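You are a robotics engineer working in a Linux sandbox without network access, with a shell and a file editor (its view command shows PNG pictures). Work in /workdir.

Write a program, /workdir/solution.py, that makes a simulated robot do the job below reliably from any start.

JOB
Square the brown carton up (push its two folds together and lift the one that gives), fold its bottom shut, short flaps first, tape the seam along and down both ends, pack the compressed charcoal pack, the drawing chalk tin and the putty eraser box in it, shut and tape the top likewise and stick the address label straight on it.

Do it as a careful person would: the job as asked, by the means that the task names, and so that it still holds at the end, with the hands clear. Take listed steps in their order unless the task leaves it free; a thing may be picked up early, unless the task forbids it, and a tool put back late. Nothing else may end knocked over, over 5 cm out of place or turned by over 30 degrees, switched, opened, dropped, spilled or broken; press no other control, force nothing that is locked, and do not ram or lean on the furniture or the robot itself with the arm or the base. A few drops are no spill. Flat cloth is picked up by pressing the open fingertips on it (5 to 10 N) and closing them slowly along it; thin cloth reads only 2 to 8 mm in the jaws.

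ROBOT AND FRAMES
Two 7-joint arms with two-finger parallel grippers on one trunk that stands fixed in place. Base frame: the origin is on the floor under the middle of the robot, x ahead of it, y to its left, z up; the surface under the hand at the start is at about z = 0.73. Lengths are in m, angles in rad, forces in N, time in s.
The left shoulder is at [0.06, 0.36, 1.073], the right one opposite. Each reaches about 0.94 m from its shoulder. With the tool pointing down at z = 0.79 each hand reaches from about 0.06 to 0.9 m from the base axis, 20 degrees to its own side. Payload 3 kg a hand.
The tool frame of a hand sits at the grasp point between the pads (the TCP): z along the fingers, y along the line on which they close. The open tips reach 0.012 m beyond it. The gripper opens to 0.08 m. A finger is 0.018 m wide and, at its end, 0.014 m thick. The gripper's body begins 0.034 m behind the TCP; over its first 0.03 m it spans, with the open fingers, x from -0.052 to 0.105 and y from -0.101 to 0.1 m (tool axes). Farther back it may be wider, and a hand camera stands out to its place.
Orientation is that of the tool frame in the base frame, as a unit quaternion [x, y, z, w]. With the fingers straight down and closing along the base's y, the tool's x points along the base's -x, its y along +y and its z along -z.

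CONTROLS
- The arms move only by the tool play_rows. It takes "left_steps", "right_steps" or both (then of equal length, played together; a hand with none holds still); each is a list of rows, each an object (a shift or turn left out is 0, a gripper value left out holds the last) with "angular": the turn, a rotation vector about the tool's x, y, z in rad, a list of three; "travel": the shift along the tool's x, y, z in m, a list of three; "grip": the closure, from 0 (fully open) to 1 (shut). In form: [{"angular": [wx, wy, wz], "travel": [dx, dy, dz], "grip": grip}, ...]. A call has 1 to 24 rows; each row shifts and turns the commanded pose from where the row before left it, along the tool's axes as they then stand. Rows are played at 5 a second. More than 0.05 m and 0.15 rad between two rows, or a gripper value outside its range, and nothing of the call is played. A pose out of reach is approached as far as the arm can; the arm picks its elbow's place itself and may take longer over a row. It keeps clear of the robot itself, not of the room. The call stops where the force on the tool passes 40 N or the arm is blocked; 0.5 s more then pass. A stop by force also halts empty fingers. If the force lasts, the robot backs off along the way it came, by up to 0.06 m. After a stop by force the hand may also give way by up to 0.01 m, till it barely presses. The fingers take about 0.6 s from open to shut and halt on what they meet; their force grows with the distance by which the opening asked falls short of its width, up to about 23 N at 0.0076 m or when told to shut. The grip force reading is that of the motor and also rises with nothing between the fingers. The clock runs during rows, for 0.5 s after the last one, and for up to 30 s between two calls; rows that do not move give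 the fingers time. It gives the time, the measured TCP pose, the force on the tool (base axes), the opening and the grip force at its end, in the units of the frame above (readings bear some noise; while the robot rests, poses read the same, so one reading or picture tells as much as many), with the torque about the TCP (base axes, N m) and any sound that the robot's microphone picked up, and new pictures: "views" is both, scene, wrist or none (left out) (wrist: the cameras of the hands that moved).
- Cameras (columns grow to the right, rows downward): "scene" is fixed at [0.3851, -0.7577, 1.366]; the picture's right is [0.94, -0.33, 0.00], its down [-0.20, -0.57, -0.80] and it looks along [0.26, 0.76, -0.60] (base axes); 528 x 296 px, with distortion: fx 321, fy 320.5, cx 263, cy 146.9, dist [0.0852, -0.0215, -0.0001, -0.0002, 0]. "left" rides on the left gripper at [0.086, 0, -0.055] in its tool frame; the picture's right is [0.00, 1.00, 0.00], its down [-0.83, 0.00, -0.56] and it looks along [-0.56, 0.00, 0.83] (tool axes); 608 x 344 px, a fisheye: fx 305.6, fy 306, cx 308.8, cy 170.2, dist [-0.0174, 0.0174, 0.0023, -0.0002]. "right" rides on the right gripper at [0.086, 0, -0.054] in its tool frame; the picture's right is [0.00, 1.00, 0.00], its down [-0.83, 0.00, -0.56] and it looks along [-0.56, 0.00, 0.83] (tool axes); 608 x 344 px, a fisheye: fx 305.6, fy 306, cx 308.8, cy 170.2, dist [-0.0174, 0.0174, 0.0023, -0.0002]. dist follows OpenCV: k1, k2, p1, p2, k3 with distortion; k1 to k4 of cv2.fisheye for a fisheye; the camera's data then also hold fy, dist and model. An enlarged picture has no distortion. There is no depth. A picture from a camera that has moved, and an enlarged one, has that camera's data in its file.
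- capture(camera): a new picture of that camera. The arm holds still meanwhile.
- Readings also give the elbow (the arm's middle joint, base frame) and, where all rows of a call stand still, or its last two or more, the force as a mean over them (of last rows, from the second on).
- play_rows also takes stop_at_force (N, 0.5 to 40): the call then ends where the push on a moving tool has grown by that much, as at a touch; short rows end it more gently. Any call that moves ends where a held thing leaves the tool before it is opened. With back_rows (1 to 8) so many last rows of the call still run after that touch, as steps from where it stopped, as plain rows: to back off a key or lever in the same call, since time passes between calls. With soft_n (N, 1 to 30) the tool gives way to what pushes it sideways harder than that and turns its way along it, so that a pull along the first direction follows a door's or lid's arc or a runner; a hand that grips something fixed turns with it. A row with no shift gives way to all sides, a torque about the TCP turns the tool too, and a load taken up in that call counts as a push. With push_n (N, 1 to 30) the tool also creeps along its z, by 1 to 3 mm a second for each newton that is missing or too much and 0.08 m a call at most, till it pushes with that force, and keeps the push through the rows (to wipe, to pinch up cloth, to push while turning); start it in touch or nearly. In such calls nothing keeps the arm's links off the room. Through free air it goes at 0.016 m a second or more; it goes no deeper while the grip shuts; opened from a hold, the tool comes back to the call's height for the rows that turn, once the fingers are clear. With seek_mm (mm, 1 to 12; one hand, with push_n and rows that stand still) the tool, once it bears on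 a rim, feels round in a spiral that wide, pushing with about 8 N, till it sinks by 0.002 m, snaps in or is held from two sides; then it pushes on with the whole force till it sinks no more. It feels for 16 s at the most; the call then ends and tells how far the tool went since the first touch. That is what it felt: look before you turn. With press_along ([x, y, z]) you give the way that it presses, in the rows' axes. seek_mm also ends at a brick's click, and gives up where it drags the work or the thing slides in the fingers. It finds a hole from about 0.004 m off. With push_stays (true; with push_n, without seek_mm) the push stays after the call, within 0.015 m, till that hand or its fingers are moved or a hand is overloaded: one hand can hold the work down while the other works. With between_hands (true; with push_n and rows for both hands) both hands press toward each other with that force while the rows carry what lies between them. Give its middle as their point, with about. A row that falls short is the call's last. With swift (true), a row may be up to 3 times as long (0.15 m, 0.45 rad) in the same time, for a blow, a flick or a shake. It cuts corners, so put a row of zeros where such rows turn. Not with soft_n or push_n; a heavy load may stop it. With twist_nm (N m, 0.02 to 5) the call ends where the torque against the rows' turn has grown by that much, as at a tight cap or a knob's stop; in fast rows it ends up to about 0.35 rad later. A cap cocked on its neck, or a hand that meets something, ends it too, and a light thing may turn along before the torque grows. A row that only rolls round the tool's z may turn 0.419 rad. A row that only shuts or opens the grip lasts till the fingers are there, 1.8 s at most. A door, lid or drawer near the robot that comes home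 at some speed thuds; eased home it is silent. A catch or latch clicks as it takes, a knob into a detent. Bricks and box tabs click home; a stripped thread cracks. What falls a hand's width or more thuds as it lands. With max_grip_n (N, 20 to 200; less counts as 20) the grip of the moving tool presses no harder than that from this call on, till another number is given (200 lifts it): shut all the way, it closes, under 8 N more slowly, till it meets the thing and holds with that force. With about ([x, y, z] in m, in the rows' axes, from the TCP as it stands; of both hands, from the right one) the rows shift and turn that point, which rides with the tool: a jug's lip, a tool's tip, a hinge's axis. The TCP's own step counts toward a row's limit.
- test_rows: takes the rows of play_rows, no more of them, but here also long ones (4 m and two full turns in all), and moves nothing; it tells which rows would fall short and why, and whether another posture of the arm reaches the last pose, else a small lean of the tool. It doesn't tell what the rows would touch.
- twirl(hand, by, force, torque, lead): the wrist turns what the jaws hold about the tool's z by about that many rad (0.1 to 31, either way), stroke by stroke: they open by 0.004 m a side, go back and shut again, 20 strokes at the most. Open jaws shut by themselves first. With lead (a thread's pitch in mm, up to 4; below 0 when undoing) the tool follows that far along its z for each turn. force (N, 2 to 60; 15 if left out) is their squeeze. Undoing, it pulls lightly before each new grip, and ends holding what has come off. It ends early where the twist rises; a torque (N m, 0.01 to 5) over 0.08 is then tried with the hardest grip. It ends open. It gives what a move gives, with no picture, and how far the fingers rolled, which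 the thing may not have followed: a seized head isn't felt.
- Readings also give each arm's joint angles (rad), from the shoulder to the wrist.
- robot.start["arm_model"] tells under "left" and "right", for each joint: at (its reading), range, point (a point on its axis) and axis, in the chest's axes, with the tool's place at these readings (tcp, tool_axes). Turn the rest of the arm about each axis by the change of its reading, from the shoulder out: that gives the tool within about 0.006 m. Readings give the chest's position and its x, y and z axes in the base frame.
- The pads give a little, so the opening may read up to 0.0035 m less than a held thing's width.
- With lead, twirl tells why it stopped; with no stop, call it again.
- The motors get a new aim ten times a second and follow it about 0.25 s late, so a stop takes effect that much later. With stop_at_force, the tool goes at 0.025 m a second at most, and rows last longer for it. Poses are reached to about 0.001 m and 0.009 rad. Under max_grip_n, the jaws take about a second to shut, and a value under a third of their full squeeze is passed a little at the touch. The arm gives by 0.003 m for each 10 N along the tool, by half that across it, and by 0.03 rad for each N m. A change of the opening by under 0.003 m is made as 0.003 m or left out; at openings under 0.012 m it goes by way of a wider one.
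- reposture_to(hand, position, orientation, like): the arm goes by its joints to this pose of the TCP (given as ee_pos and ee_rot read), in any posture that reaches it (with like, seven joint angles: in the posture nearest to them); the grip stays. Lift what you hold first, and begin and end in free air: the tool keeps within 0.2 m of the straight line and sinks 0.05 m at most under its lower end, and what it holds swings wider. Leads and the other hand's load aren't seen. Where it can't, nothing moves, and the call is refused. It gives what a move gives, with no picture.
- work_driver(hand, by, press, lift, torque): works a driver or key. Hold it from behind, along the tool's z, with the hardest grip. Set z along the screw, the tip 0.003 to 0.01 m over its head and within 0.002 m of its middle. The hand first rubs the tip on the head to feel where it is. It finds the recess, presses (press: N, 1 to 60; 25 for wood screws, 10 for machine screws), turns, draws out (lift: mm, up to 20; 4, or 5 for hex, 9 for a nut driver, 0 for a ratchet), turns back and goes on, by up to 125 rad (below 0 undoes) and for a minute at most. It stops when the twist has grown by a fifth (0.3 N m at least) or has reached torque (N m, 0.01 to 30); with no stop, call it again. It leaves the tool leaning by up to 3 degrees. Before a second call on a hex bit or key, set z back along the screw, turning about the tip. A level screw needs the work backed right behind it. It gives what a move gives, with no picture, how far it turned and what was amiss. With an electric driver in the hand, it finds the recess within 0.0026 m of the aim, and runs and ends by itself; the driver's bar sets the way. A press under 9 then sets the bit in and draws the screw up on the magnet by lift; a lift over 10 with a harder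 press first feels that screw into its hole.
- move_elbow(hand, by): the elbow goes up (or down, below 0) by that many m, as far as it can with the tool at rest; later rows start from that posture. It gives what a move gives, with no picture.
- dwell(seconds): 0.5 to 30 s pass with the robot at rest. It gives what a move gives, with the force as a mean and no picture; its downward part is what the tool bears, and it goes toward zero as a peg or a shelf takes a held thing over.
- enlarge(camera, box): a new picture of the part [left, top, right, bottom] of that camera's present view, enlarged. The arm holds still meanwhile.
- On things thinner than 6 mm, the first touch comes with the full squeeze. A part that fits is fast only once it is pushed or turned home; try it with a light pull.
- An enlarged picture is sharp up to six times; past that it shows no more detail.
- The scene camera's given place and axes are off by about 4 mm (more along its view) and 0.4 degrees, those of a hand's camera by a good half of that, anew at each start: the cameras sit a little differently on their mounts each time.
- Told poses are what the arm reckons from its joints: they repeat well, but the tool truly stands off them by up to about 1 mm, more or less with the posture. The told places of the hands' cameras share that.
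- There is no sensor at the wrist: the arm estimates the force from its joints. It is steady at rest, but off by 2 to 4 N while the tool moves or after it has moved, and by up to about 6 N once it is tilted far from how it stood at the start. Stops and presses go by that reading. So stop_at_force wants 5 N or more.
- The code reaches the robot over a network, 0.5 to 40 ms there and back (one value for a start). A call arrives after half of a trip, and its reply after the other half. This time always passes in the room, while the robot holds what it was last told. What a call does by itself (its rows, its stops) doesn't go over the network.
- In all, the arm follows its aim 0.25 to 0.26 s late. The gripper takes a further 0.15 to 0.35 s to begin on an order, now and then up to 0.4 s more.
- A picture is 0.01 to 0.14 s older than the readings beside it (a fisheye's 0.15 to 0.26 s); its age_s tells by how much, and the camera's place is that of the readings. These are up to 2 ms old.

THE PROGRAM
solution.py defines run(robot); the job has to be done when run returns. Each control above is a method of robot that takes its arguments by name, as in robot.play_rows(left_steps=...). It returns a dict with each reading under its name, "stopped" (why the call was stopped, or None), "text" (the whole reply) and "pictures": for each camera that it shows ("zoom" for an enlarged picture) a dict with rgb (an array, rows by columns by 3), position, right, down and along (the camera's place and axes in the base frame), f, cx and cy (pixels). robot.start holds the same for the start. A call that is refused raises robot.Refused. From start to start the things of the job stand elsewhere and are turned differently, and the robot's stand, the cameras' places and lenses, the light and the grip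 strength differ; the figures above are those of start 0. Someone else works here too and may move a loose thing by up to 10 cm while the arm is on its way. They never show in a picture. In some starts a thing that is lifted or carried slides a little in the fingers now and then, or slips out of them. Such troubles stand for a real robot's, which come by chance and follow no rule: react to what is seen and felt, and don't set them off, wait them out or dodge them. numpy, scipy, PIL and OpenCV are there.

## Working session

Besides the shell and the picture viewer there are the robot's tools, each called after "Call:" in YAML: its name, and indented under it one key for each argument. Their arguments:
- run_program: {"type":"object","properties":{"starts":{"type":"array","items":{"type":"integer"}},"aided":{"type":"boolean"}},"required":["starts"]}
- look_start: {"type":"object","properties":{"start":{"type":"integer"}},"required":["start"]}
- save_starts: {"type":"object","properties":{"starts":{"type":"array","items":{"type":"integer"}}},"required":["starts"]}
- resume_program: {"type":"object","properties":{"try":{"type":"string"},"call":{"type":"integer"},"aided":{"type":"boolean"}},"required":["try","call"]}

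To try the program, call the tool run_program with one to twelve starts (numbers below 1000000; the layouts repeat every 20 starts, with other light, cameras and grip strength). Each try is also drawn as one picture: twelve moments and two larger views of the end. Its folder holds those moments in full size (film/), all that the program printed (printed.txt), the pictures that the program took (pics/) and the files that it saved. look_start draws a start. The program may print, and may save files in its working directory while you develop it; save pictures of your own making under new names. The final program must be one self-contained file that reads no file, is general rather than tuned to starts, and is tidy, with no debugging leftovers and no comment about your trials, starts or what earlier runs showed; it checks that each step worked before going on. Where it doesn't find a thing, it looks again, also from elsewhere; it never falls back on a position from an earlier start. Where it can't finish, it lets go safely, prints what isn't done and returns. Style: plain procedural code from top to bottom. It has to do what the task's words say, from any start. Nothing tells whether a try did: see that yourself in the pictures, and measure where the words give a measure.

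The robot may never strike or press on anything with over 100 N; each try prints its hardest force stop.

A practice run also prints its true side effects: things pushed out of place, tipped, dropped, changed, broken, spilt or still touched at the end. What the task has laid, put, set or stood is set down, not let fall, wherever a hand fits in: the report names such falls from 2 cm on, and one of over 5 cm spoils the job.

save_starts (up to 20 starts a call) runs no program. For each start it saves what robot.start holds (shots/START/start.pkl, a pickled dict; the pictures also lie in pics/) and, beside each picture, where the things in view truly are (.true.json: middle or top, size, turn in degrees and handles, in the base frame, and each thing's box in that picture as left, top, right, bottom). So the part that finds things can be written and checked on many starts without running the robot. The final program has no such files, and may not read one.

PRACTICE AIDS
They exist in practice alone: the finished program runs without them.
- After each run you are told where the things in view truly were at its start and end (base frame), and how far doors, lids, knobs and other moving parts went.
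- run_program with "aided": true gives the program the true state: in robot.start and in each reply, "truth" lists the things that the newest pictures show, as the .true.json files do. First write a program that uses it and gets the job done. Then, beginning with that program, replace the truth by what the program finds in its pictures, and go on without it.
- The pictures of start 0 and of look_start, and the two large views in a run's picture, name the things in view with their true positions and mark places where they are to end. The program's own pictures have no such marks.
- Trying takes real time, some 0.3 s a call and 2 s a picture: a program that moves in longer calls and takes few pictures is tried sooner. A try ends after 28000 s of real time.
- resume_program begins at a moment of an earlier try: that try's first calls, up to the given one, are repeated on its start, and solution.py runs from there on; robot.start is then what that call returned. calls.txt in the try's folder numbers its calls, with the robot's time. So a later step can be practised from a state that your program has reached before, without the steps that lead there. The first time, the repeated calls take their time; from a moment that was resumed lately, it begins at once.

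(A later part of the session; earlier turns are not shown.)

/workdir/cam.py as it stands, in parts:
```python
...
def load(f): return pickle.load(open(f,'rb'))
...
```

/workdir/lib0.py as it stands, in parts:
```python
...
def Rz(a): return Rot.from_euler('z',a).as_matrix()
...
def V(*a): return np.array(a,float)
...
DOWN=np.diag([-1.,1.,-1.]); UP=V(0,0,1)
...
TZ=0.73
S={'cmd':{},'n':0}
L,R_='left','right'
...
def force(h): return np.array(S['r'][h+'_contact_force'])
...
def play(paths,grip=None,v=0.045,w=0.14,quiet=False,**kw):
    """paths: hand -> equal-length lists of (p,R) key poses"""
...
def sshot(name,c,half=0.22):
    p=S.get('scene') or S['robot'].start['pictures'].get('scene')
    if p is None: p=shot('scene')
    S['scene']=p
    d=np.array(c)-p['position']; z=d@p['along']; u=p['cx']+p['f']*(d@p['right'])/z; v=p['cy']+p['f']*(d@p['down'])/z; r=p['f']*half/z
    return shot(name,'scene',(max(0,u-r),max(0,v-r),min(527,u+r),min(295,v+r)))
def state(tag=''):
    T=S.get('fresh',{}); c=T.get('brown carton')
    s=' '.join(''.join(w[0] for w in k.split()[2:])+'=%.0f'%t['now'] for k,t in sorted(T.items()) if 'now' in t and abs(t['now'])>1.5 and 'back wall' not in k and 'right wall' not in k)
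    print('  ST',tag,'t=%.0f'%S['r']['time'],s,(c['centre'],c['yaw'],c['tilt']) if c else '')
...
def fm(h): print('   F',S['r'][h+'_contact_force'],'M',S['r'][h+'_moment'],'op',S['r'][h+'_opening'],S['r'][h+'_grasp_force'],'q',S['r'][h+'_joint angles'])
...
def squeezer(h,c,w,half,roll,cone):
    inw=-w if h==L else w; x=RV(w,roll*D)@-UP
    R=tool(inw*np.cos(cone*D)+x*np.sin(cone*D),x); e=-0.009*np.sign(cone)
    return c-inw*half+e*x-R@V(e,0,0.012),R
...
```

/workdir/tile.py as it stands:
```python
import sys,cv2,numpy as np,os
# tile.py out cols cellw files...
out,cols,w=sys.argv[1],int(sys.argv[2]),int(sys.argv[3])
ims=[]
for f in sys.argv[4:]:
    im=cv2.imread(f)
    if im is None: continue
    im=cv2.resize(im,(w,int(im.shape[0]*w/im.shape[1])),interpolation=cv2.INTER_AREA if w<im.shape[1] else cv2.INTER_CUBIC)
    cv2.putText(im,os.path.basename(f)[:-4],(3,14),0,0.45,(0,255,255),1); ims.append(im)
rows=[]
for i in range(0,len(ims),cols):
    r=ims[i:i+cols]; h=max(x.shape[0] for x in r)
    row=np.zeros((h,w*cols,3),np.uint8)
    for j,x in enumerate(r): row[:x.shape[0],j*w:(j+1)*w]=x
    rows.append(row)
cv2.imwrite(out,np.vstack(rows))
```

View /workdir/v/a.png

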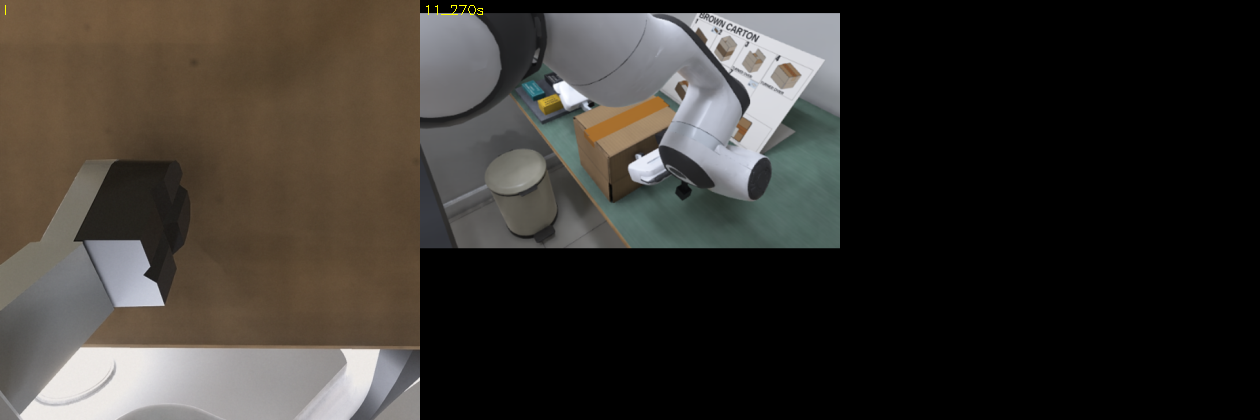

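```bash
cd /workdir; ls; cat lib0.py; cat e1.py
```

```text
cam.py
e1.py
fl.sh
kin.py
lib0.py
pics
pr.sh
runs
shots
solution.py
start0
t1.py
tile.py
v
import numpy as np, cv2, time, pickle
from scipy.spatial.transform import Rotation as Rot
np.set_printoptions(suppress=True,linewidth=160)
class Halt(Exception): pass
def run(robot):
    begin(robot)
    try: job()
    except Halt: shot('halt'); state('halt')
def Rz(a): return Rot.from_euler('z',a).as_matrix()
def Ry(a): return Rot.from_euler('y',a).as_matrix()
def Rx(a): return Rot.from_euler('x',a).as_matrix()
def RV(axis,a): return Rot.from_rotvec(np.array(axis,float)/np.linalg.norm(axis)*a).as_matrix()
def V(*a): return np.array(a,float)
def unit(v): return np.array(v,float)/np.linalg.norm(v)
DOWN=np.diag([-1.,1.,-1.]); UP=V(0,0,1)
D=np.pi/180
TZ=0.73
S={'cmd':{},'n':0}
L,R_='left','right'
def tool(z,x):
    z=unit(z); x=unit(np.array(x,float)-z*np.dot(x,z)); return np.column_stack([x,np.cross(z,x),z])
def note(r):
    S['r']={**S.get('r',{}),**r}
    if r.get('truth'):
        tr=r['truth']; tr=tr['things'] if isinstance(tr,dict) else tr
        S['fresh']={t['name']:t for t in tr}
        S.setdefault('T',{}).update(S['fresh'])
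    return r
def begin(robot):
    S['robot']=robot; note(robot.start)
    for h in (L,R_): S['cmd'][h]=pose(h)
def pose(h):
    r=S['r']; return np.array(r[h+'_ee_pos']),Rot.from_quat(r[h+'_ee_rot']).as_matrix()
def force(h): return np.array(S['r'][h+'_contact_force'])
def ang(R0,R1): return Rot.from_matrix(R0.T@R1).magnitude()
def between(a,b,t):
    return a[0]+(b[0]-a[0])*t, a[1]@Rot.from_rotvec(Rot.from_matrix(a[1].T@b[1]).as_rotvec()*t).as_matrix()
def play(paths,grip=None,v=0.045,w=0.14,quiet=False,**kw):
    """paths: hand -> equal-length lists of (p,R) key poses"""
    hands=list(paths); n=len(paths[hands[0]])
    cur={h:S['cmd'][h] for h in hands}; seq={h:[] for h in hands}
    for k in range(n):
        m=max(max(np.linalg.norm(paths[h][k][0]-cur[h][0])/v,ang(cur[h][1],paths[h][k][1])/w) for h in hands)
        m=max(1,int(np.ceil(m-1e-6)))
        for h in hands:
            seq[h]+=[between(cur[h],paths[h][k],(i+1)/m) for i in range(m)]; cur[h]=paths[h][k]
    N=len(seq[hands[0]])
    for i in range(0,N,24):
        args={}
        for h in hands:
            p0,R0=S['cmd'][h]; rows=[]
            for p,R in seq[h][i:i+24]:
                row={'travel':(R0.T@(p-p0)).tolist(),'angular':Rot.from_matrix(R0.T@R).as_rotvec().tolist()}
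                if grip and h in grip: row['grip']=float(grip[h])
                rows.append(row); p0,R0=p,R
            args[h+'_steps']=rows; S['cmd'][h]=(p0,R0)
        r=note(S['robot'].play_rows(**args,**kw)); S['n']+=1
        extra=[l for l in r['text'].split('\n') if not l.startswith(('time','left_','right_','chest','left joints','right joints'))]
        if extra and not r['stopped']: print('TEXT',extra)
        if not r['stopped'] and any(np.linalg.norm(pose(h)[0]-S['cmd'][h][0])>0.02 or ang(pose(h)[1],S['cmd'][h][1])>0.08 for h in hands):
            print('SHORT',[(pose(h)[0],S['r'][h+'_joint angles']) for h in hands]); raise Halt()
        if r['stopped']:
            print('STOPPED',r['stopped'])
            for h in hands: print('   ',h,pose(h)[0],'aim',cur[h][0].round(4),'F',r[h+'_contact_force'],'M',r[h+'_moment'],r[h+'_joint angles'])
            for h in hands: S['cmd'][h]=pose(h)
            if 'stop_at_force' not in kw: raise Halt()
            break
    if not quiet and not S.get('hush'):
        for h in hands:
            q,Q=pose(h); print(f"#{S['n']}",h[0],q.round(4),'err',((q-cur[h][0])*1000).round(1),round(ang(Q,cur[h][1]),3),'F',r[h+'_contact_force'],'op',r[h+'_opening'])
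    return r
def move(h,p,R=None,grip=None,**kw):
    return play({h:[(np.array(p,float),S['cmd'][h][1] if R is None else R)]},None if grip is None else {h:grip},**kw)
def shift(h,d,**kw): return move(h,S['cmd'][h][0]+np.array(d,float),**kw)
def setgrip(h,g,**kw): return move(h,S['cmd'][h][0],grip=g,**kw)
def dwell(t):
    r=note(S['robot'].dwell(seconds=t)); S['n']+=1; return r
def save(name,pic):
    cv2.imwrite(name+'.png',np.asarray(pic['rgb'])[:,:,::-1]); pickle.dump(pic,open(name+'.pkl','wb'))
CAMP=np.array([0.086,0,-0.055]); CAMA=np.array([-0.5631,0,0.8264])
def look_pose(target,dist,az,el):
    R=Rz(az)@Ry((el-55.73*D))@DOWN
    c=np.array(target)-dist*(R@CAMA)
    return c-R@CAMP,R
def shot(name,cam='scene',box=None):
    rb=S['robot']; S['n']+=1
    if box is None: r=note(rb.capture(camera=cam)); p=r['pictures'][cam]
    else: r=note(rb.enlarge(camera=cam,box=[int(b) for b in box])); p=r['pictures']['zoom']
    save(name,p); return p
def sshot(name,c,half=0.22):
    p=S.get('scene') or S['robot'].start['pictures'].get('scene')
    if p is None: p=shot('scene')
    S['scene']=p
    d=np.array(c)-p['position']; z=d@p['along']; u=p['cx']+p['f']*(d@p['right'])/z; v=p['cy']+p['f']*(d@p['down'])/z; r=p['f']*half/z
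    return shot(name,'scene',(max(0,u-r),max(0,v-r),min(527,u+r),min(295,v+r)))
def state(tag=''):
    T=S.get('fresh',{}); c=T.get('brown carton')
    s=' '.join(''.join(w[0] for w in k.split()[2:])+'=%.0f'%t['now'] for k,t in sorted(T.items()) if 'now' in t and abs(t['now'])>1.5 and 'back wall' not in k and 'right wall' not in k)
    print('  ST',tag,'t=%.0f'%S['r']['time'],s,(c['centre'],c['yaw'],c['tilt']) if c else '')
ROLLER=V(0.142,-0.047,0.032)
def gun_hand(roller,u,beta,grasp):
    """tool pose that puts the roller's middle at roller, handle leaning beta toward u"""
    x=-UP*np.cos(beta)-u*np.sin(beta); y=-u*np.cos(beta)+UP*np.sin(beta); G=np.column_stack([x,y,np.cross(x,y)])
    return roller+G@(grasp[0]-ROLLER), G@grasp[1]
def gun_truth(h=R_):
    g=S['fresh'].get('red tape gun')
    if g:
        p,R=pose(h); print('  gun in hand',(R.T@(V(*g['centre'])-p)*1000).round(0),(R.T@(V(*g['handles'][0])-p)*1000).round(0),g['centre'],g['yaw'],g['tilt'])
def fm(h): print('   F',S['r'][h+'_contact_force'],'M',S['r'][h+'_moment'],'op',S['r'][h+'_opening'],S['r'][h+'_grasp_force'],'q',S['r'][h+'_joint angles'])
def carton():
    c=S['T']['brown carton']; a=c['yaw']*D; ex=V(np.cos(a),np.sin(a),0)
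    return V(*c['centre'][:2],TZ),ex,np.cross(UP,ex)
def theta():
    T=S['fresh']
    for k in ('left','right','back'):
        if f'brown carton {k} wall' in T:
            t=T[f'brown carton {k} wall']['now']; return (180-t if k=='back' else t)*D

GRASP=(V(-0.042,-0.0125,0.028),DOWN)
def gun_frame():
    g=S['T']['red tape gun']; GR=Rz(g['yaw']*D)
    return V(*g['centre'][:2],TZ)+GR@V(0,-0.0047,0),GR
def take_gun(G0,GR):
    p=G0+GR@GRASP[0]; R=GR@GRASP[1]
    play({R_:[(p+0.15*UP,R),(p+0.03*UP,R),(p+0.01*UP,R),(p,R)]},{R_:0.3},quiet=True); setgrip(R_,1,quiet=True); shift(R_,0.1*UP,v=0.025,quiet=True)
def lay_gun(G0,GR):
    p=G0+GR@GRASP[0]; R=GR@GRASP[1]
    play({R_:[(p+0.1*UP,R),(p+0.02*UP,R),(p+0.008*UP,R),(p+0.003*UP,R),(p,R)]},quiet=True); setgrip(R_,0.3,quiet=True); shift(R_,0.15*UP,quiet=True)

def open_tube(O,ex,slide,top=135,hold=8):
    A=O-0.11*ex; C=O+0.27*ex; gap=0.05; la=25*D
    RL=tool(-UP,-ex)
    def attitude(la):
        z=-UP*np.cos(la)-ex*np.sin(la); y=-ex*np.cos(la)+UP*np.sin(la); return np.column_stack([np.cross(y,z),y,z])
    RR=attitude(la)
    pl=A-0.020*ex+0.0135*UP; pr=C+0.011*ex+(0.0015+0.014*np.sin(la))*UP-RR@V(0,-gap/2,0.012)
    play({L:[(pl+0.15*UP,RL),(pl+0.02*UP,RL)],R_:[(pr+0.15*UP,RR),(pr+0.02*UP,RR)]},{L:0.4,R_:1-gap/0.08},quiet=True)
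    play({L:[(pl,RL)],R_:[(pr,RR)]},v=0.01,quiet=True)
    play({L:[(pl+0.014*ex,RL)],R_:[(pr-0.014*ex,RR)]},v=0.005,quiet=True)
    shift(R_,0.018*UP,v=0.005,quiet=True)
    tot=0.003
    for k in range(12):
        d=0.002; tot+=d
        play({h:[(S['cmd'][h][0]+s*d*ex,S['cmd'][h][1])] for h,s in ((L,1),(R_,-1))},v=0.005,quiet=True)
        f=(force(R_)-force(L))@ex/2
        if theta()>4*D or f>31: break
    print('gave',f,theta()/D)
    def a(t): return A+slide*np.interp(t,(30,90),(0,1))*ex
    def fold(t): return a(t)+0.22*ex+0.0035*UP+0.16*(np.cos(t*D)*ex+np.sin(t*D)*UP)
    def rp(t,sq=0,pen=0):
        R=attitude(np.interp(t,(50,90),(25,3))*D)
        return fold(t)+(0.001*np.sin(t*D)-sq)*ex-(0.001+pen)*UP-R@V(0,-gap/2,0.012),R
    def lp(t,sq=0): return a(t)+(sq+min(-0.009,0.058/np.tan(t*D)-0.0035/np.sin(t*D)-0.051))*ex+0.0135*UP,RL
    play({R_:[rp(14,tot),rp(20,0.005),rp(30,0.001)],L:[lp(14,tot),lp(20,0.004),lp(30,0.001)]},v=0.01,quiet=True); state()
    for ts in ((40,50,55,60),(70,80,90)):
        play({R_:[rp(t) for t in ts],L:[lp(t) for t in ts]},v=0.015); state()
    play({R_:[rp(90,0,0.003)]},v=0.003); state()
    p=S['cmd'][L][0]
    play({L:[(p-0.02*ex,RL),(p+0.08*UP-0.06*ex,RL),(p+0.25*UP-0.2*ex,RL)]},quiet=True); state()
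    play({R_:[rp(t,0,0.003) for t in range(95,top+1,5)]},v=0.01); state()
    dwell(hold)
    play({R_:[rp(t,0,0.0025) for t in range(top-5,89,-5)]},v=0.01); state()
    move(R_,*rp(90,0,-0.008),v=0.002,quiet=True)
    shift(R_,0.06*UP,quiet=True); state('rest')
def squeezer(h,c,w,half,roll,cone):
    inw=-w if h==L else w; x=RV(w,roll*D)@-UP
    R=tool(inw*np.cos(cone*D)+x*np.sin(cone*D),x); e=-0.009*np.sign(cone)
    return c-inw*half+e*x-R@V(e,0,0.012),R
def flip(c,w,c1,pen=0.005,h0=0.115):
    sq=lambda seq:{h:[squeezer(h,V(*q[:2],TZ+z),w,0.0835+d,r,k) for q,z,d,r,k in seq] for h in (L,R_)}
    play(sq([(c,0.26,0.05,0,45),(c,h0,0.025,0,35)]),{L:0.15,R_:0.15}); state(); fm(L); fm(R_)
    play(sq([(c,h0,-pen,0,35)]),v=0.006); state('grip'); print(force(L),force(R_))
    play(sq([(c,0.15,-pen,0,35),(c,0.19,-pen,0,20),(c,0.19,-pen,0,0.01)]),v=0.015,w=0.08); state('up'); print(force(L),force(R_))
    for r0 in (0,45,90,135):
        play(sq([(c+(c1-c)*r/180,0.19,-pen,r,0) for r in range(r0+15,r0+46,15)]),w=0.1); state(r0+45); print(force(L),force(R_))
    h1=0.176-h0
    play(sq([(c1,0.19,-pen,180,-0.01),(c1,0.16,-pen,180,-22),(c1,h1+0.01,-pen,180,-22)]),v=0.02,w=0.08); state('low'); print(force(L),force(R_))
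    play(sq([(c1,h1-0.001,-pen,180,-22)]),v=0.004); state('down'); fm(L); fm(R_)
    play(sq([(c1,h1,0.01,180,-22)]),v=0.004)
    play(sq([(c1,h1+0.02,0.04,180,-22),(c1,0.25,0.08,180,-22)])); state()
def park_gun():
    move(R_,V(0.52,-0.47,1.02),DOWN,quiet=True); shot('gun',R_)
    G0,GR=gun_frame(); S['gun0']=(G0,GR)
    take_gun(G0,GR); S['gun']=(V(G0[0]-0.04,-0.70,TZ),Rz(10*D)); lay_gun(*S['gun'])

def flap_grip(c,n,w,a,r=0.066):
    """hand pose that pinches the long flap of wall w at end n, opened outward by a"""
    d=n*np.cos(a)+w*np.sin(a); o=w*np.cos(a)-n*np.sin(a)
    return c+0.08*w+0.0455*n+r*d+0.00175*o, tool(-d,np.cross(n,w))
def tip_up(c,n,c1,psi):
    w1=V(np.cos(psi),np.sin(psi),0)
    w=UP; p,R=flap_grip(c,n,w,0)
    play({L:[(V(0.5,0.0,1.08),tool(-UP,V(0,1,0))),(p+0.07*n+0.06*UP,R),(p+0.05*n,R),(p,R)]},{L:0.3},quiet=True); state()
    setgrip(L,1); fm(L)
    ax=np.cross(n,w); path=[]
    yaw=psi-np.arctan2(-n[1],-n[0])
    e=flap_grip(c1,UP,w1,0)[0]; mid=V(min(c1[0],0.58),c1[1]+0.03,0)
    for t,s,up in ((15,0,.003),(30,0,.008),(45,0,.01),(60,0,.01),(75,0.1,.012),(90,0.4,.015),(90,1,.015)):
        Q=Rz(yaw*s)@RV(ax,t*D); nn,ww=Q@n,Q@w
        q,R=flap_grip(V(0,0,TZ+up+0.127*abs(nn[2])+0.0835*abs(ww[2])),nn,ww,0)
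        q[:2]=(p+(mid-p)*t/90+(e-mid)*s)[:2]; path.append((q,R))
    play({L:path},v=0.02,w=0.1); state()
    move(L,*flap_grip(c1,UP,w1,0),v=0.005); state()
    setgrip(L,0.5,quiet=True); shift(L,V(0,0,0.04),quiet=True); shift(L,V(-0.08,0.08,0.04),quiet=True); state()

def tip_pose(pt,R,gap,side,edge=0):
    """pose that puts the pad-side tip edge of one finger at pt"""
    return pt-R@V(edge,side*gap/2,0.012),R

def stand():
    """middle, long axis and cross axis of the standing carton from the truth"""
    c=S['T']['brown carton']; a=c['yaw']*D; ex=V(np.cos(a),np.sin(a),0)
    T=S['T']; P=[V(*T['brown carton %s wall'%k]['centre']) for k in ('back',)]
    m=(V(*c['centre'])+P[0])/2
    if ex@V(1,-1,0)<0: ex=-ex
    return m,ex,np.cross(UP,ex)
def short_pose(h,c,l,phi,r=0.05,tau=25*D):
    e=l if h==R_ else -l; w=np.cross(UP,l)
    R=tool(-UP*np.cos(tau)-e*np.sin(tau),-w); side=np.sign(-e@R[:,1])
    d=UP*np.cos(phi*D)-e*np.sin(phi*D); o=e*np.cos(phi*D)+UP*np.sin(phi*D)
    return c+0.11*e+0.042*UP+r*d+0.0115*o-R@V(0,side*0.047,0.005),R
def long_pose(h,c,l,phi,r=0.055,tau=35*D):
    e=np.cross(UP,l)*(1 if h==L else -1)
    R=tool(-UP*np.cos(tau)-e*np.sin(tau),e)
    d=UP*np.cos(phi*D)-e*np.sin(phi*D); o=e*np.cos(phi*D)+UP*np.sin(phi*D)
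    return c+0.08*e+0.0455*UP+r*d+0.0145*o-R@V(0,0,0.003),R
def both(f,seq): return {h:[f(h,*a) for a in seq] for h in (L,R_)}
def lifted(pR,d): return pR[0]+np.array(d,float),pR[1]
def fold_short(c,l,top=153):
    sp=lambda h,phi,r=0.055:short_pose(h,c,l,phi,r)
    play({h:[lifted(sp(h,-25),0.1*UP),sp(h,-25,0.06)] for h in (L,R_)},{L:0,R_:0},quiet=True)
    play(both(sp,[(a,np.interp(a,(0,90,150),(0.06,0.05,0.04))) for a in list(range(0,top-4,10))+[top]]),v=0.01); state('in'); print(force(L),force(R_))
    dwell(8)
    play(both(sp,[(a,0.045) for a in range(140,69,-10)]),v=0.02)
    play({h:[lifted(sp(h,60),0.14*UP)] for h in (L,R_)}); state('rest')
def fold_long(c,l):
    lp=lambda h,phi,r=0.06:long_pose(h,c,l,phi,r)
    play({L:[(V(0.5,0.1,1.1),DOWN),lifted(lp(L,-25),0.1*UP)]},{L:0.1})
    play({h:[lifted(lp(h,-25),0.1*UP),lp(h,-25)] for h in (L,R_)},{L:0.1,R_:0.1}); state()
    for a in (15,30,45,60,75,90,94):
        play(both(lp,[(a,0.06-a/90*0.01)]),v=0.01); state(a); print(force(L),force(R_))
    dwell(8)
    play(both(lp,[(a,0.05) for a in (75,60,45,30)]),v=0.02); state('rest')
    play({h:[lifted(lp(h,20),0.1*UP)] for h in (L,R_)})
def carry(c,w,c1,psi,lift=0.004):
    p,R=flap_grip(c,UP,w,0); a0=np.arctan2(w[1],w[0])
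    play({L:[(p+0.08*UP,R),(p+0.02*UP,R),(p,R)]},{L:0.4}); setgrip(L,1)
    path=[]
    for s in np.linspace(0,1,5):
        a=a0+(psi-a0)*s; path.append(flap_grip(c+(c1-c)*s+lift*UP,UP,V(np.cos(a),np.sin(a),0),0))
    play({L:path+[lifted(path[-1],-lift*UP)]},v=0.015,w=0.08); state('carried')
    setgrip(L,0.5); shift(L,0.07*UP)
def straddle(c,u,a,depth,tau=25*D):
    R=tool(-UP*np.cos(tau)-u*np.sin(tau),u)
    return c+a*u+(0.049-depth)*UP-R@V(0.009,0,0.012),R
def side_hold(c,u,a,depth,tau=35*D,s=0.062):
    w=np.cross(u,UP); R=tool(-UP*np.cos(tau)-w*np.sin(tau),w)
    return c+a*u+s*w+(0.049-depth)*UP-R@V(0.009,0,0.012),R
def job():
    S['hush']=1
    c=V(0.6175,-0.172,0.856); u=V(-1,0,0); w=V(0,1,0); pen=0.005; h0=0.135
    play({R_:[(V(0.55,-0.5,1.05),Rz(60*D)@DOWN)],L:[(V(0.55,0.05,1.08),Rz(-60*D)@DOWN)]})
    sq=lambda seq:{h:[squeezer(h,V(*q[:2],TZ+z),w,0.0835+d,r,k) for q,z,d,r,k in seq] for h in (L,R_)}
    play(sq([(c,0.26,0.05,0,45),(c,h0,0.025,0,35)]),{L:0.15,R_:0.15})
    def z(): return S['fresh'].get('brown carton',{'centre':[0,0,0]})['centre'][2]
    for k in (10,15,20,25,30,35,5):
        play(sq([(c,h0,0.004,0,k),(c,h0,-pen,0,k)]),v=0.006); 
        play(sq([(c,h0+0.015,-pen,0,k)]),v=0.005); a=z(); dwell(2); print(k,a,z(),force(L),force(R_))
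        play(sq([(c,h0,-pen,0,k),(c,h0,0.004,0,k)]),v=0.005)
    play(sq([(c,h0,0.004,0,30)])); shot('l',L,(150,170,330,340))
```

```bash
cd /workdir; cat kin.py | head -70; cat cam.py; cat fl.sh; cat pr.sh; ls shots/3 shots/3/pics; python3 - <<'E'
import json,glob,numpy as np
for s in range(20):
    f=sorted(glob.glob(f'shots/{s}/**/*scene*.true.json',recursive=True))[0]
    T=json.load(open(f)); T=T['things'] if isinstance(T,dict) else T
    if s==0: print([t['name'] for t in T]); print(T[0])
    for t in T:
        if 'board' in t['name']:
            a=np.radians(t['yaw']); R=np.array([[np.cos(a),-np.sin(a)],[np.sin(a),np.cos(a)]])
            P=np.array([R@np.array([i*t['size'][0]/2,j*t['size'][1]/2]) for i in(-1,1) for j in(-1,1)])+t['centre'][:2]
            print(s,t['centre'],t['size'],t['yaw'],P[P[:,1].argmin()].round(3))
E
```

```text
import numpy as np, cam
from scipy.spatial.transform import Rotation as Rot
st=cam.load('/workdir/shots/14/start.pkl'); M=st['arm_model']; CH=np.array(st['chest position'])
def rot(a,t):
    K=np.array([[0,-a[2],a[1]],[a[2],0,-a[0]],[-a[1],a[0],0]]); return np.eye(3)+np.sin(t)*K+(1-np.cos(t))*K@K
def fk(h,q):
    m=M[h]; R=np.eye(3); t=np.zeros(3); P=[];A=[]
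    for i in range(7):
        a=np.array(m['axis'][i]); a/=np.linalg.norm(a); p=np.array(m['point'][i])
        P.append(R@p+t+CH); A.append(R@a)
        Q=rot(a,q[i]-m['at'][i]); t=t+R@(p-Q@p); R=R@Q
    return R@np.array(m['tcp'])+t+CH, R@np.array(m['tool_axes']).T, np.array(P), np.array(A)
def ik(h,p,R,q,n=40):
    rg=np.array(M[h]['range']); mid=rg.mean(1); half=(rg[:,1]-rg[:,0])/2; q=np.array(q,float)
    for k in range(n):
        t,Q,P,A=fk(h,q); e=np.r_[p-t,0.3*Rot.from_matrix(R@Q.T).as_rotvec()]
        J=np.vstack([np.cross(A,t-P).T,0.3*A.T]); Ji=J.T@np.linalg.inv(J@J.T+1e-4*np.eye(6))
        u=(q-mid)/half; g=-0.3*u**5-0.02*(q-np.array(M[h]['at']))*np.array([0,0,1,0,0,0,0])
        d=Ji@e+((np.eye(7)-Ji@J)@g if k<n-6 else 0); d*=min(1,0.2/(np.abs(d).max()+1e-9))
        q=np.clip(q+d,rg[:,0],rg[:,1])
    t,Q,P,A=fk(h,q)
    return q,np.linalg.norm(p-t)+0.3*Rot.from_matrix(R@Q.T).magnitude(),np.minimum(q-rg[:,0],rg[:,1]-q).min()
def follow(h,poses,q=None,show=True):
    q=np.array(M[h]['at']) if q is None else q; p0,R0,_,_=fk(h,q); worst=0; mm=9
    for p,R in poses:
        rv=Rot.from_matrix(R0.T@R).as_rotvec(); n=int(max(np.linalg.norm(p-p0)/0.08,np.linalg.norm(rv)/0.25))+1
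        for i in range(1,n+1): q,e,m=ik(h,p0+(p-p0)*i/n,R0@Rot.from_rotvec(rv*i/n).as_matrix(),q,14 if i<n else 30)
        p0,R0=p,R; worst=max(worst,e); mm=min(mm,m)
        if show: P=fk(h,q)[2]; print(h[0],p.round(2),'err %.3f marg %.2f'%(e,m),q.round(2),'wrist',P[4].round(2),'elb',P[3].round(2))
    return q,worst,mm
import numpy as np, cv2, pickle
def project(p,X):
    X=np.asarray(X,float); d=X-np.asarray(p['position'])
    x,y,z=d@np.asarray(p['right']),d@np.asarray(p['down']),d@np.asarray(p['along'])
    k=p.get('dist'); m=p.get('model')
    if m=='fisheye':
        r=np.hypot(x,y)+1e-12; t=np.arctan2(r,z); t2=t*t
        s=t*(1+t2*(k[0]+t2*(k[1]+t2*(k[2]+t2*k[3]))))/r; a,b=x*s,y*s
    else:
        a,b=x/z,y/z
        if k is not None:
            r2=a*a+b*b; s=1+r2*(k[0]+r2*(k[1]+r2*k[4])); a,b=a*s+2*k[2]*a*b+k[3]*(r2+2*a*a),b*s+k[2]*(r2+2*b*b)+2*k[3]*a*b
    return np.stack([p['cx']+p['f']*a,p['cy']+p.get('fy',p['f'])*b],-1)
def rays(p,uv):
    uv=np.asarray(uv,float); a=(uv[...,0]-p['cx'])/p['f']; b=(uv[...,1]-p['cy'])/p.get('fy',p['f']); k=p.get('dist')
    if p.get('model')=='fisheye':
        r=np.hypot(a,b)+1e-12; t=r.copy()
        for _ in range(8): t2=t*t; t=r/(1+t2*(k[0]+t2*(k[1]+t2*(k[2]+t2*k[3]))))
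        x,y,z=a/r*np.sin(t),b/r*np.sin(t),np.cos(t)
    else:
        x,y=a,b
        if k is not None:
            for _ in range(10): r2=x*x+y*y; s=1+r2*(k[0]+r2*(k[1]+r2*k[4])); x,y=a/s,b/s
        z=np.ones_like(x)
    d=x[...,None]*np.asarray(p['right'])+y[...,None]*np.asarray(p['down'])+z[...,None]*np.asarray(p['along'])
    return d/np.linalg.norm(d,axis=-1,keepdims=True)
def plane_view(p,O,u,v,ur,vr,res):
    U,Vv=np.meshgrid(np.arange(ur[0],ur[1],res),np.arange(vr[1],vr[0],-res))
    X=np.asarray(O)+U[...,None]*np.asarray(u)+Vv[...,None]*np.asarray(v)
    uv=project(p,X).astype(np.float32)
    return cv2.remap(np.ascontiguousarray(np.asarray(p['rgb'])[:,:,::-1]),uv[...,0],uv[...,1],cv2.INTER_CUBIC)
def grid(im,ur,vr,res,step=0.02):
    im=im.copy()
    for a in np.arange(np.ceil(ur[0]/step)*step,ur[1],step):
        x=int(round((a-ur[0])/res)); im[::4,min(x,im.shape[1]-1)]=(255,255,0); cv2.putText(im,'%d'%round(a*1000),(x+2,12),0,0.4,(0,255,255),1)
    for a in np.arange(np.ceil(vr[0]/step)*step,vr[1],step):
        y=int(round((vr[1]-a)/res)); im[min(y,im.shape[0]-1),::4]=(255,255,0); cv2.putText(im,'%d'%round(a*1000),(2,y-2),0,0.4,(0,255,255),1)
    return im
def load(f): return pickle.load(open(f,'rb'))
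def tri(obs):
    A=np.zeros((3,3)); b=np.zeros(3)
    for p,uv in obs:
        d=rays(p,np.array(uv,float)); M=np.eye(3)-np.outer(d,d); A+=M; b+=M@np.asarray(p['position'])
    return np.linalg.solve(A,b)
d=$(ls -d /workdir/runs/* | tail -1); f=""; for i in "$@"; do f="$f $(ls $d/film/${i}_*.png $d/$i.png 2>/dev/null)"; done; python3 /workdir/tile.py /workdir/v/a.png 3 420 $f
cat $(ls -d /workdir/runs/* | tail -1)/printed.txt | cut -c1-170 | sed 's/ [a-z][bt]f=-\?0//g'
shots/3:
pics
start.pkl

shots/3/pics:
000_left.json
000_left.png
000_left.true.json
000_right.json
000_right.png
000_right.true.json
000_scene.json
000_scene.png
000_scene.true.json
['brown carton', 'compressed charcoal pack', 'brown carton inside', 'drawing chalk tin', 'putty eraser box', 'address label', 'order board', 'brown carton back bottom flap', 'brown carton back wall', 'label feeder', 'brown carton right bottom flap', 'brown carton back top flap', 'brown carton front bottom flap', 'brown carton left bottom flap', 'brown carton left wall', 'brown carton front top flap']
{'name': 'brown carton', 'centre': [0.591, -0.132, 0.732], 'size': [0.22, 0.091, 0.004], 'yaw': -59.0, 'tilt': 0, 'foot_top_z': [0.73, 0.733]}
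0 [0.567, 0.149, 0.746] [0.22, 0.18, 0.032] -89.0 [0.479 0.037]
1 [0.553, 0.227, 0.746] [0.22, 0.18, 0.032] -99.0 [0.625 0.104]
2 [0.653, 0.158, 0.746] [0.22, 0.18, 0.032] 88.0 [0.739 0.045]
3 [0.506, 0.114, 0.746] [0.22, 0.18, 0.032] -88.0 [0.42  0.001]
5 [0.611, 0.164, 0.746] [0.22, 0.18, 0.032] 92.0 [0.525 0.051]
6 [0.548, 0.113, 0.746] [0.22, 0.18, 0.032] 84.0 [ 0.626 -0.006]
7 [0.507, 0.1, 0.746] [0.22, 0.18, 0.032] -90.0 [ 0.417 -0.01 ]
8 [0.606, 0.094, 0.746] [0.22, 0.18, 0.032] -95.0 [ 0.686 -0.023]
10 [0.554, 0.112, 0.746] [0.22, 0.18, 0.032] -89.0 [0.466 0.   ]
11 [0.544, 0.106, 0.746] [0.22, 0.18, 0.032] -89.0 [ 0.456 -0.006]
12 [0.508, 0.1, 0.746] [0.22, 0.18, 0.032] -88.0 [ 0.422 -0.013]
13 [0.502, 0.148, 0.746] [0.22, 0.18, 0.032] -83.0 [0.426 0.028]
14 [0.581, 0.237, 0.746] [0.22, 0.18, 0.032] -90.0 [0.491 0.127]
15 [0.605, 0.113, 0.746] [0.22, 0.18, 0.032] -79.0 [ 0.538 -0.012]
16 [0.604, 0.097, 0.746] [0.22, 0.18, 0.032] -87.0 [ 0.52  -0.018]
18 [0.537, 0.209, 0.746] [0.22, 0.18, 0.032] -92.0 [0.623 0.096]
19 [0.603, 0.209, 0.746] [0.22, 0.18, 0.032] -93.0 [0.687 0.094]
```

```bash
cd /workdir; cat > e1.py <<'E'
def flip(c,w,c1,pen=0.005,h0=0.112,k=12):
    sq=lambda seq:{h:[squeezer(h,V(*q[:2],TZ+z),w,0.0835+d,r,kk) for q,z,d,r,kk in seq] for h in (L,R_)}
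    play(sq([(c,0.26,0.05,0,45),(c,h0+0.03,0.025,0,30),(c,h0,0.01,0,k)]),{L:0.15,R_:0.15}); state(); fm(L); fm(R_)
    play(sq([(c,h0,-pen,0,k)]),v=0.006); state('grip'); print(force(L),force(R_))
    play(sq([(c,0.13,-pen,0,k),(c,0.18,-pen,0,0.01)]),v=0.015,w=0.08); state('up'); print(force(L),force(R_))
    for r0 in (0,45,90,135):
        play(sq([(c+(c1-c)*r/180,0.18,-pen,r,0) for r in range(r0+15,r0+46,15)]),w=0.1); state(r0+45); print(force(L),force(R_))
    h1=0.176-h0
    play(sq([(c1,0.18,-pen,180,-0.01),(c1,0.14,-pen,180,-k),(c1,h1+0.01,-pen,180,-k)]),v=0.02,w=0.08); state('low'); print(force(L),force(R_))
    play(sq([(c1,h1-0.001,-pen,180,-k)]),v=0.004); state('down'); fm(L); fm(R_)
    play(sq([(c1,h1,0.01,180,-k)]),v=0.004)
    play(sq([(c1,h1+0.02,0.04,180,-22),(c1,0.25,0.08,180,-22)])); state()
def job():
    S['hush']=1
    c=V(0.6175,-0.172,0.856); u=V(-1,0,0); w=V(0,1,0)
    play({R_:[(V(0.55,-0.5,1.05),Rz(60*D)@DOWN)],L:[(V(0.55,0.05,1.08),Rz(-60*D)@DOWN)]})
    flip(c,w,V(0.6,-0.22,0))
    sshot('s',V(0.6,-0.22,0.8))
E
cat lib0.py e1.py > solution.py
```

```text
(no output)
```

Call:
resume_program:
  try: "042_start14"
  call: 113
  aided: true

```text
start 14: the program ran to its end; ended at 242 s after 14 calls; force stops 0; side effects: none; picture: runs/046_start14/film.png
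truly, at the start (base frame, m): brown carton middle [0.643, -0.105, 0.732], turned -90.0 degrees; compressed charcoal pack middle [0.626, 0.267, 0.76], turned -90.0 degrees; brown carton inside top [0.603, -0.105, 0.813], turned -90.0 degrees; drawing chalk tin middle [0.536, 0.282, 0.759], turned -90.0 degrees; putty eraser box middle [0.546, 0.167, 0.765], turned 0.0 degrees; address label middle [0.76, 0.14, 0.805], turned -90.0 degrees; order board middle [0.581, 0.237, 0.746], turned -90.0 degrees; brown carton front bottom flap middle [0.557, -0.105, 0.732], turned to 0.0 degrees (shut 90.0, open 0.0); brown carton left bottom flap middle [0.561, -0.075, 0.738], turned to 0.0 degrees (shut 90.0, open 0.0); brown carton left wall middle [0.643, -0.075, 0.738], turned to 2.0 degrees (shut 90.0, open 0.0); brown carton back bottom flap middle [0.557, -0.265, 0.741], turned to 0.0 degrees (shut 90.0, open 0.0); brown carton back wall middle [0.643, -0.265, 0.741], turned to 178.0 degrees (shut 90.0, open 0.0); brown carton right bottom flap middle [0.561, -0.295, 0.735], turned to -0.0 degrees (shut 90.0, open 0.0); brown carton right wall middle [0.643, -0.295, 0.735], turned to 2.0 degrees (shut 90.0, open 0.0); brown carton left top flap middle [0.725, -0.075, 0.738], turned to 0.0 degrees (shut 90.0, open 0.0); brown carton front top flap middle [0.729, -0.105, 0.732], turned to 0.0 degrees (shut 90.0, open 0.0)
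truly, at the end (base frame, m): brown carton middle [0.602, -0.3, 0.777], turned -180.0 degrees; compressed charcoal pack middle [0.626, 0.267, 0.76], turned -90.0 degrees; drawing chalk tin middle [0.536, 0.282, 0.759], turned -90.0 degrees; putty eraser box middle [0.546, 0.167, 0.765], turned 0.0 degrees; address label middle [0.76, 0.14, 0.805], turned -90.0 degrees; brown carton back top flap middle [0.598, -0.137, 0.864], turned to 1.2 degrees (shut 90.0, open 0.0); brown carton front top flap middle [0.602, -0.3, 0.864], turned to 0.3 degrees (shut 90.0, open 0.0); brown carton back wall middle [0.598, -0.136, 0.777], turned to 91.4 degrees (shut 90.0, open 0.0); brown carton left top flap middle [0.712, -0.218, 0.86], turned to 0.0 degrees (shut 90.0, open 0.0); brown carton right top flap middle [0.488, -0.218, 0.86], turned to -0.0 degrees (shut 90.0, open 0.0); brown carton back bottom flap middle [0.598, -0.177, 0.732], turned to 90.1 degrees (shut 90.0, open 0.0); brown carton front bottom flap middle [0.602, -0.259, 0.732], turned to 90.2 degrees (shut 90.0, open 0.0); brown carton right wall middle [0.488, -0.218, 0.777], turned to 88.6 degrees (shut 90.0, open 0.0); brown carton left wall middle [0.712, -0.218, 0.777], turned to 88.6 degrees (shut 90.0, open 0.0); brown carton right bottom flap middle [0.529, -0.217, 0.736], turned to 89.9 degrees (shut 90.0, open 0.0); brown carton left bottom flap middle [0.671, -0.219, 0.736], turned to 89.9 degrees (shut 90.0, open 0.0)
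truly, parts that move: brown carton front bottom flap turns from 90 (shut) to 0 (open) degrees: 0 at the start, 0 to 90.3 on the way, 90.2 at the end; brown carton left bottom flap turns from 90 (shut) to 0 (open) degrees: 0 at the start, 0 to 90 on the way, 89.9 at the end; brown carton left wall turns from 90 (shut) to 0 (open) degrees: 2 at the start, 2 to 88.6 on the way, 88.6 at the end; brown carton back bottom flap turns from 90 (shut) to 0 (open) degrees: 0 at the start, 0 to 90.3 on the way, 90.1 at the end; brown carton back wall turns from 90 (shut) to 0 (open) degrees: 178 at the start, 91.4 to 178 on the way, 91.4 at the end; brown carton right bottom flap turns from 90 (shut) to 0 (open) degrees: -0 at the start, -0 to 90 on the way, 89.9 at the end; brown carton right wall turns from 90 (shut) to 0 (open) degrees: 2 at the start, 2 to 88.6 on the way, 88.6 at the end; brown carton left top flap turns from 90 (shut) to 0 (open) degrees: 0 at the start, 0 to 0 on the way, 0 at the end
  ST  t=223 bbf=90 btf=2 fbf=90 lbf=90 lw=89 rbf=90 ([0.616, -0.254, 0.856], 0.0, 90)
   F [1.9, -0.5, 0.7] M [0.07, -0.13, 0.02] op 0.068 0.0 q [-0.26, 1.058, 0.859, 1.773, 1.299, 0.641, -2.569]
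   F [-2.3, 0.6, 3.1] M [-0.39, -0.19, -0.07] op 0.068 0.0 q [-0.119, 0.712, -0.093, 1.923, 1.335, 1.532, -2.656]
  ST grip t=224 bbf=90 fbf=90 lbf=90 lw=89 rbf=90 ([0.616, -0.254, 0.856], 0.0, 90)
[0.4 8.4 3.4] [-1.7 -7.4  2.2]
  ST up t=226 bbf=90 fbf=90 lbf=90 lw=89 rbf=90 ([0.617, -0.254, 0.924], 0.0, 90)
[0.4 9.8 0.7] [-1.9 -8.2  0. ]
  ST 45 t=228 bbf=90 fbf=90 lbf=90 lw=89 rbf=90 ([0.623, -0.266, 0.921], -1.0, 90)
[ 0.6 10.1  1. ] [-1.  -8.4  1.8]
  ST 90 t=231 bbf=90 fbf=90 lbf=90 lw=89 rbf=90 ([0.624, -0.277, 0.911], -121.0, 90)
[ 1.4 11.1  0.4] [-1.6 -8.4  0.3]
  ST 135 t=233 bbf=90 fbf=90 lbf=90 lw=89 rbf=90 ([0.616, -0.289, 0.901], -180.0, 91)
[ 1.7 10.6  1.5] [-2.8 -6.9  0.4]
  ST 180 t=236 bbf=90 fbf=90 lbf=90 lw=89 rbf=90 ([0.602, -0.301, 0.895], 180.0, 91)
[ 1.1 11.5  0.6] [-0.5 -9.8  3.1]
  ST low t=238 bbf=90 fbf=90 lbf=90 lw=89 rbf=90 ([0.602, -0.301, 0.791], 180.0, 91)
[ 0.9 10.3  0.5] [-1.4 -8.1  3. ]
  ST down t=239 bbf=90 fbf=90 lbf=90 lw=89 rbf=90 ([0.602, -0.301, 0.78], 180.0, 91)
   F [1.1, 9.2, 2.9] M [-0.15, -0.19, 0.0] op 0.068 0.0 q [-0.052, 1.143, 0.75, 1.634, 1.435, 0.653, 0.478]
   F [-1.9, -7.9, 3.2] M [-0.35, -0.24, 0.29] op 0.068 0.1 q [-0.094, 0.827, -0.199, 1.885, 1.342, 1.604, 0.387]
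  ST  t=242 bbf=90 fbf=90 lbf=90 lw=89 rbf=90 ([0.602, -0.3, 0.777], -180.0, 90)
```

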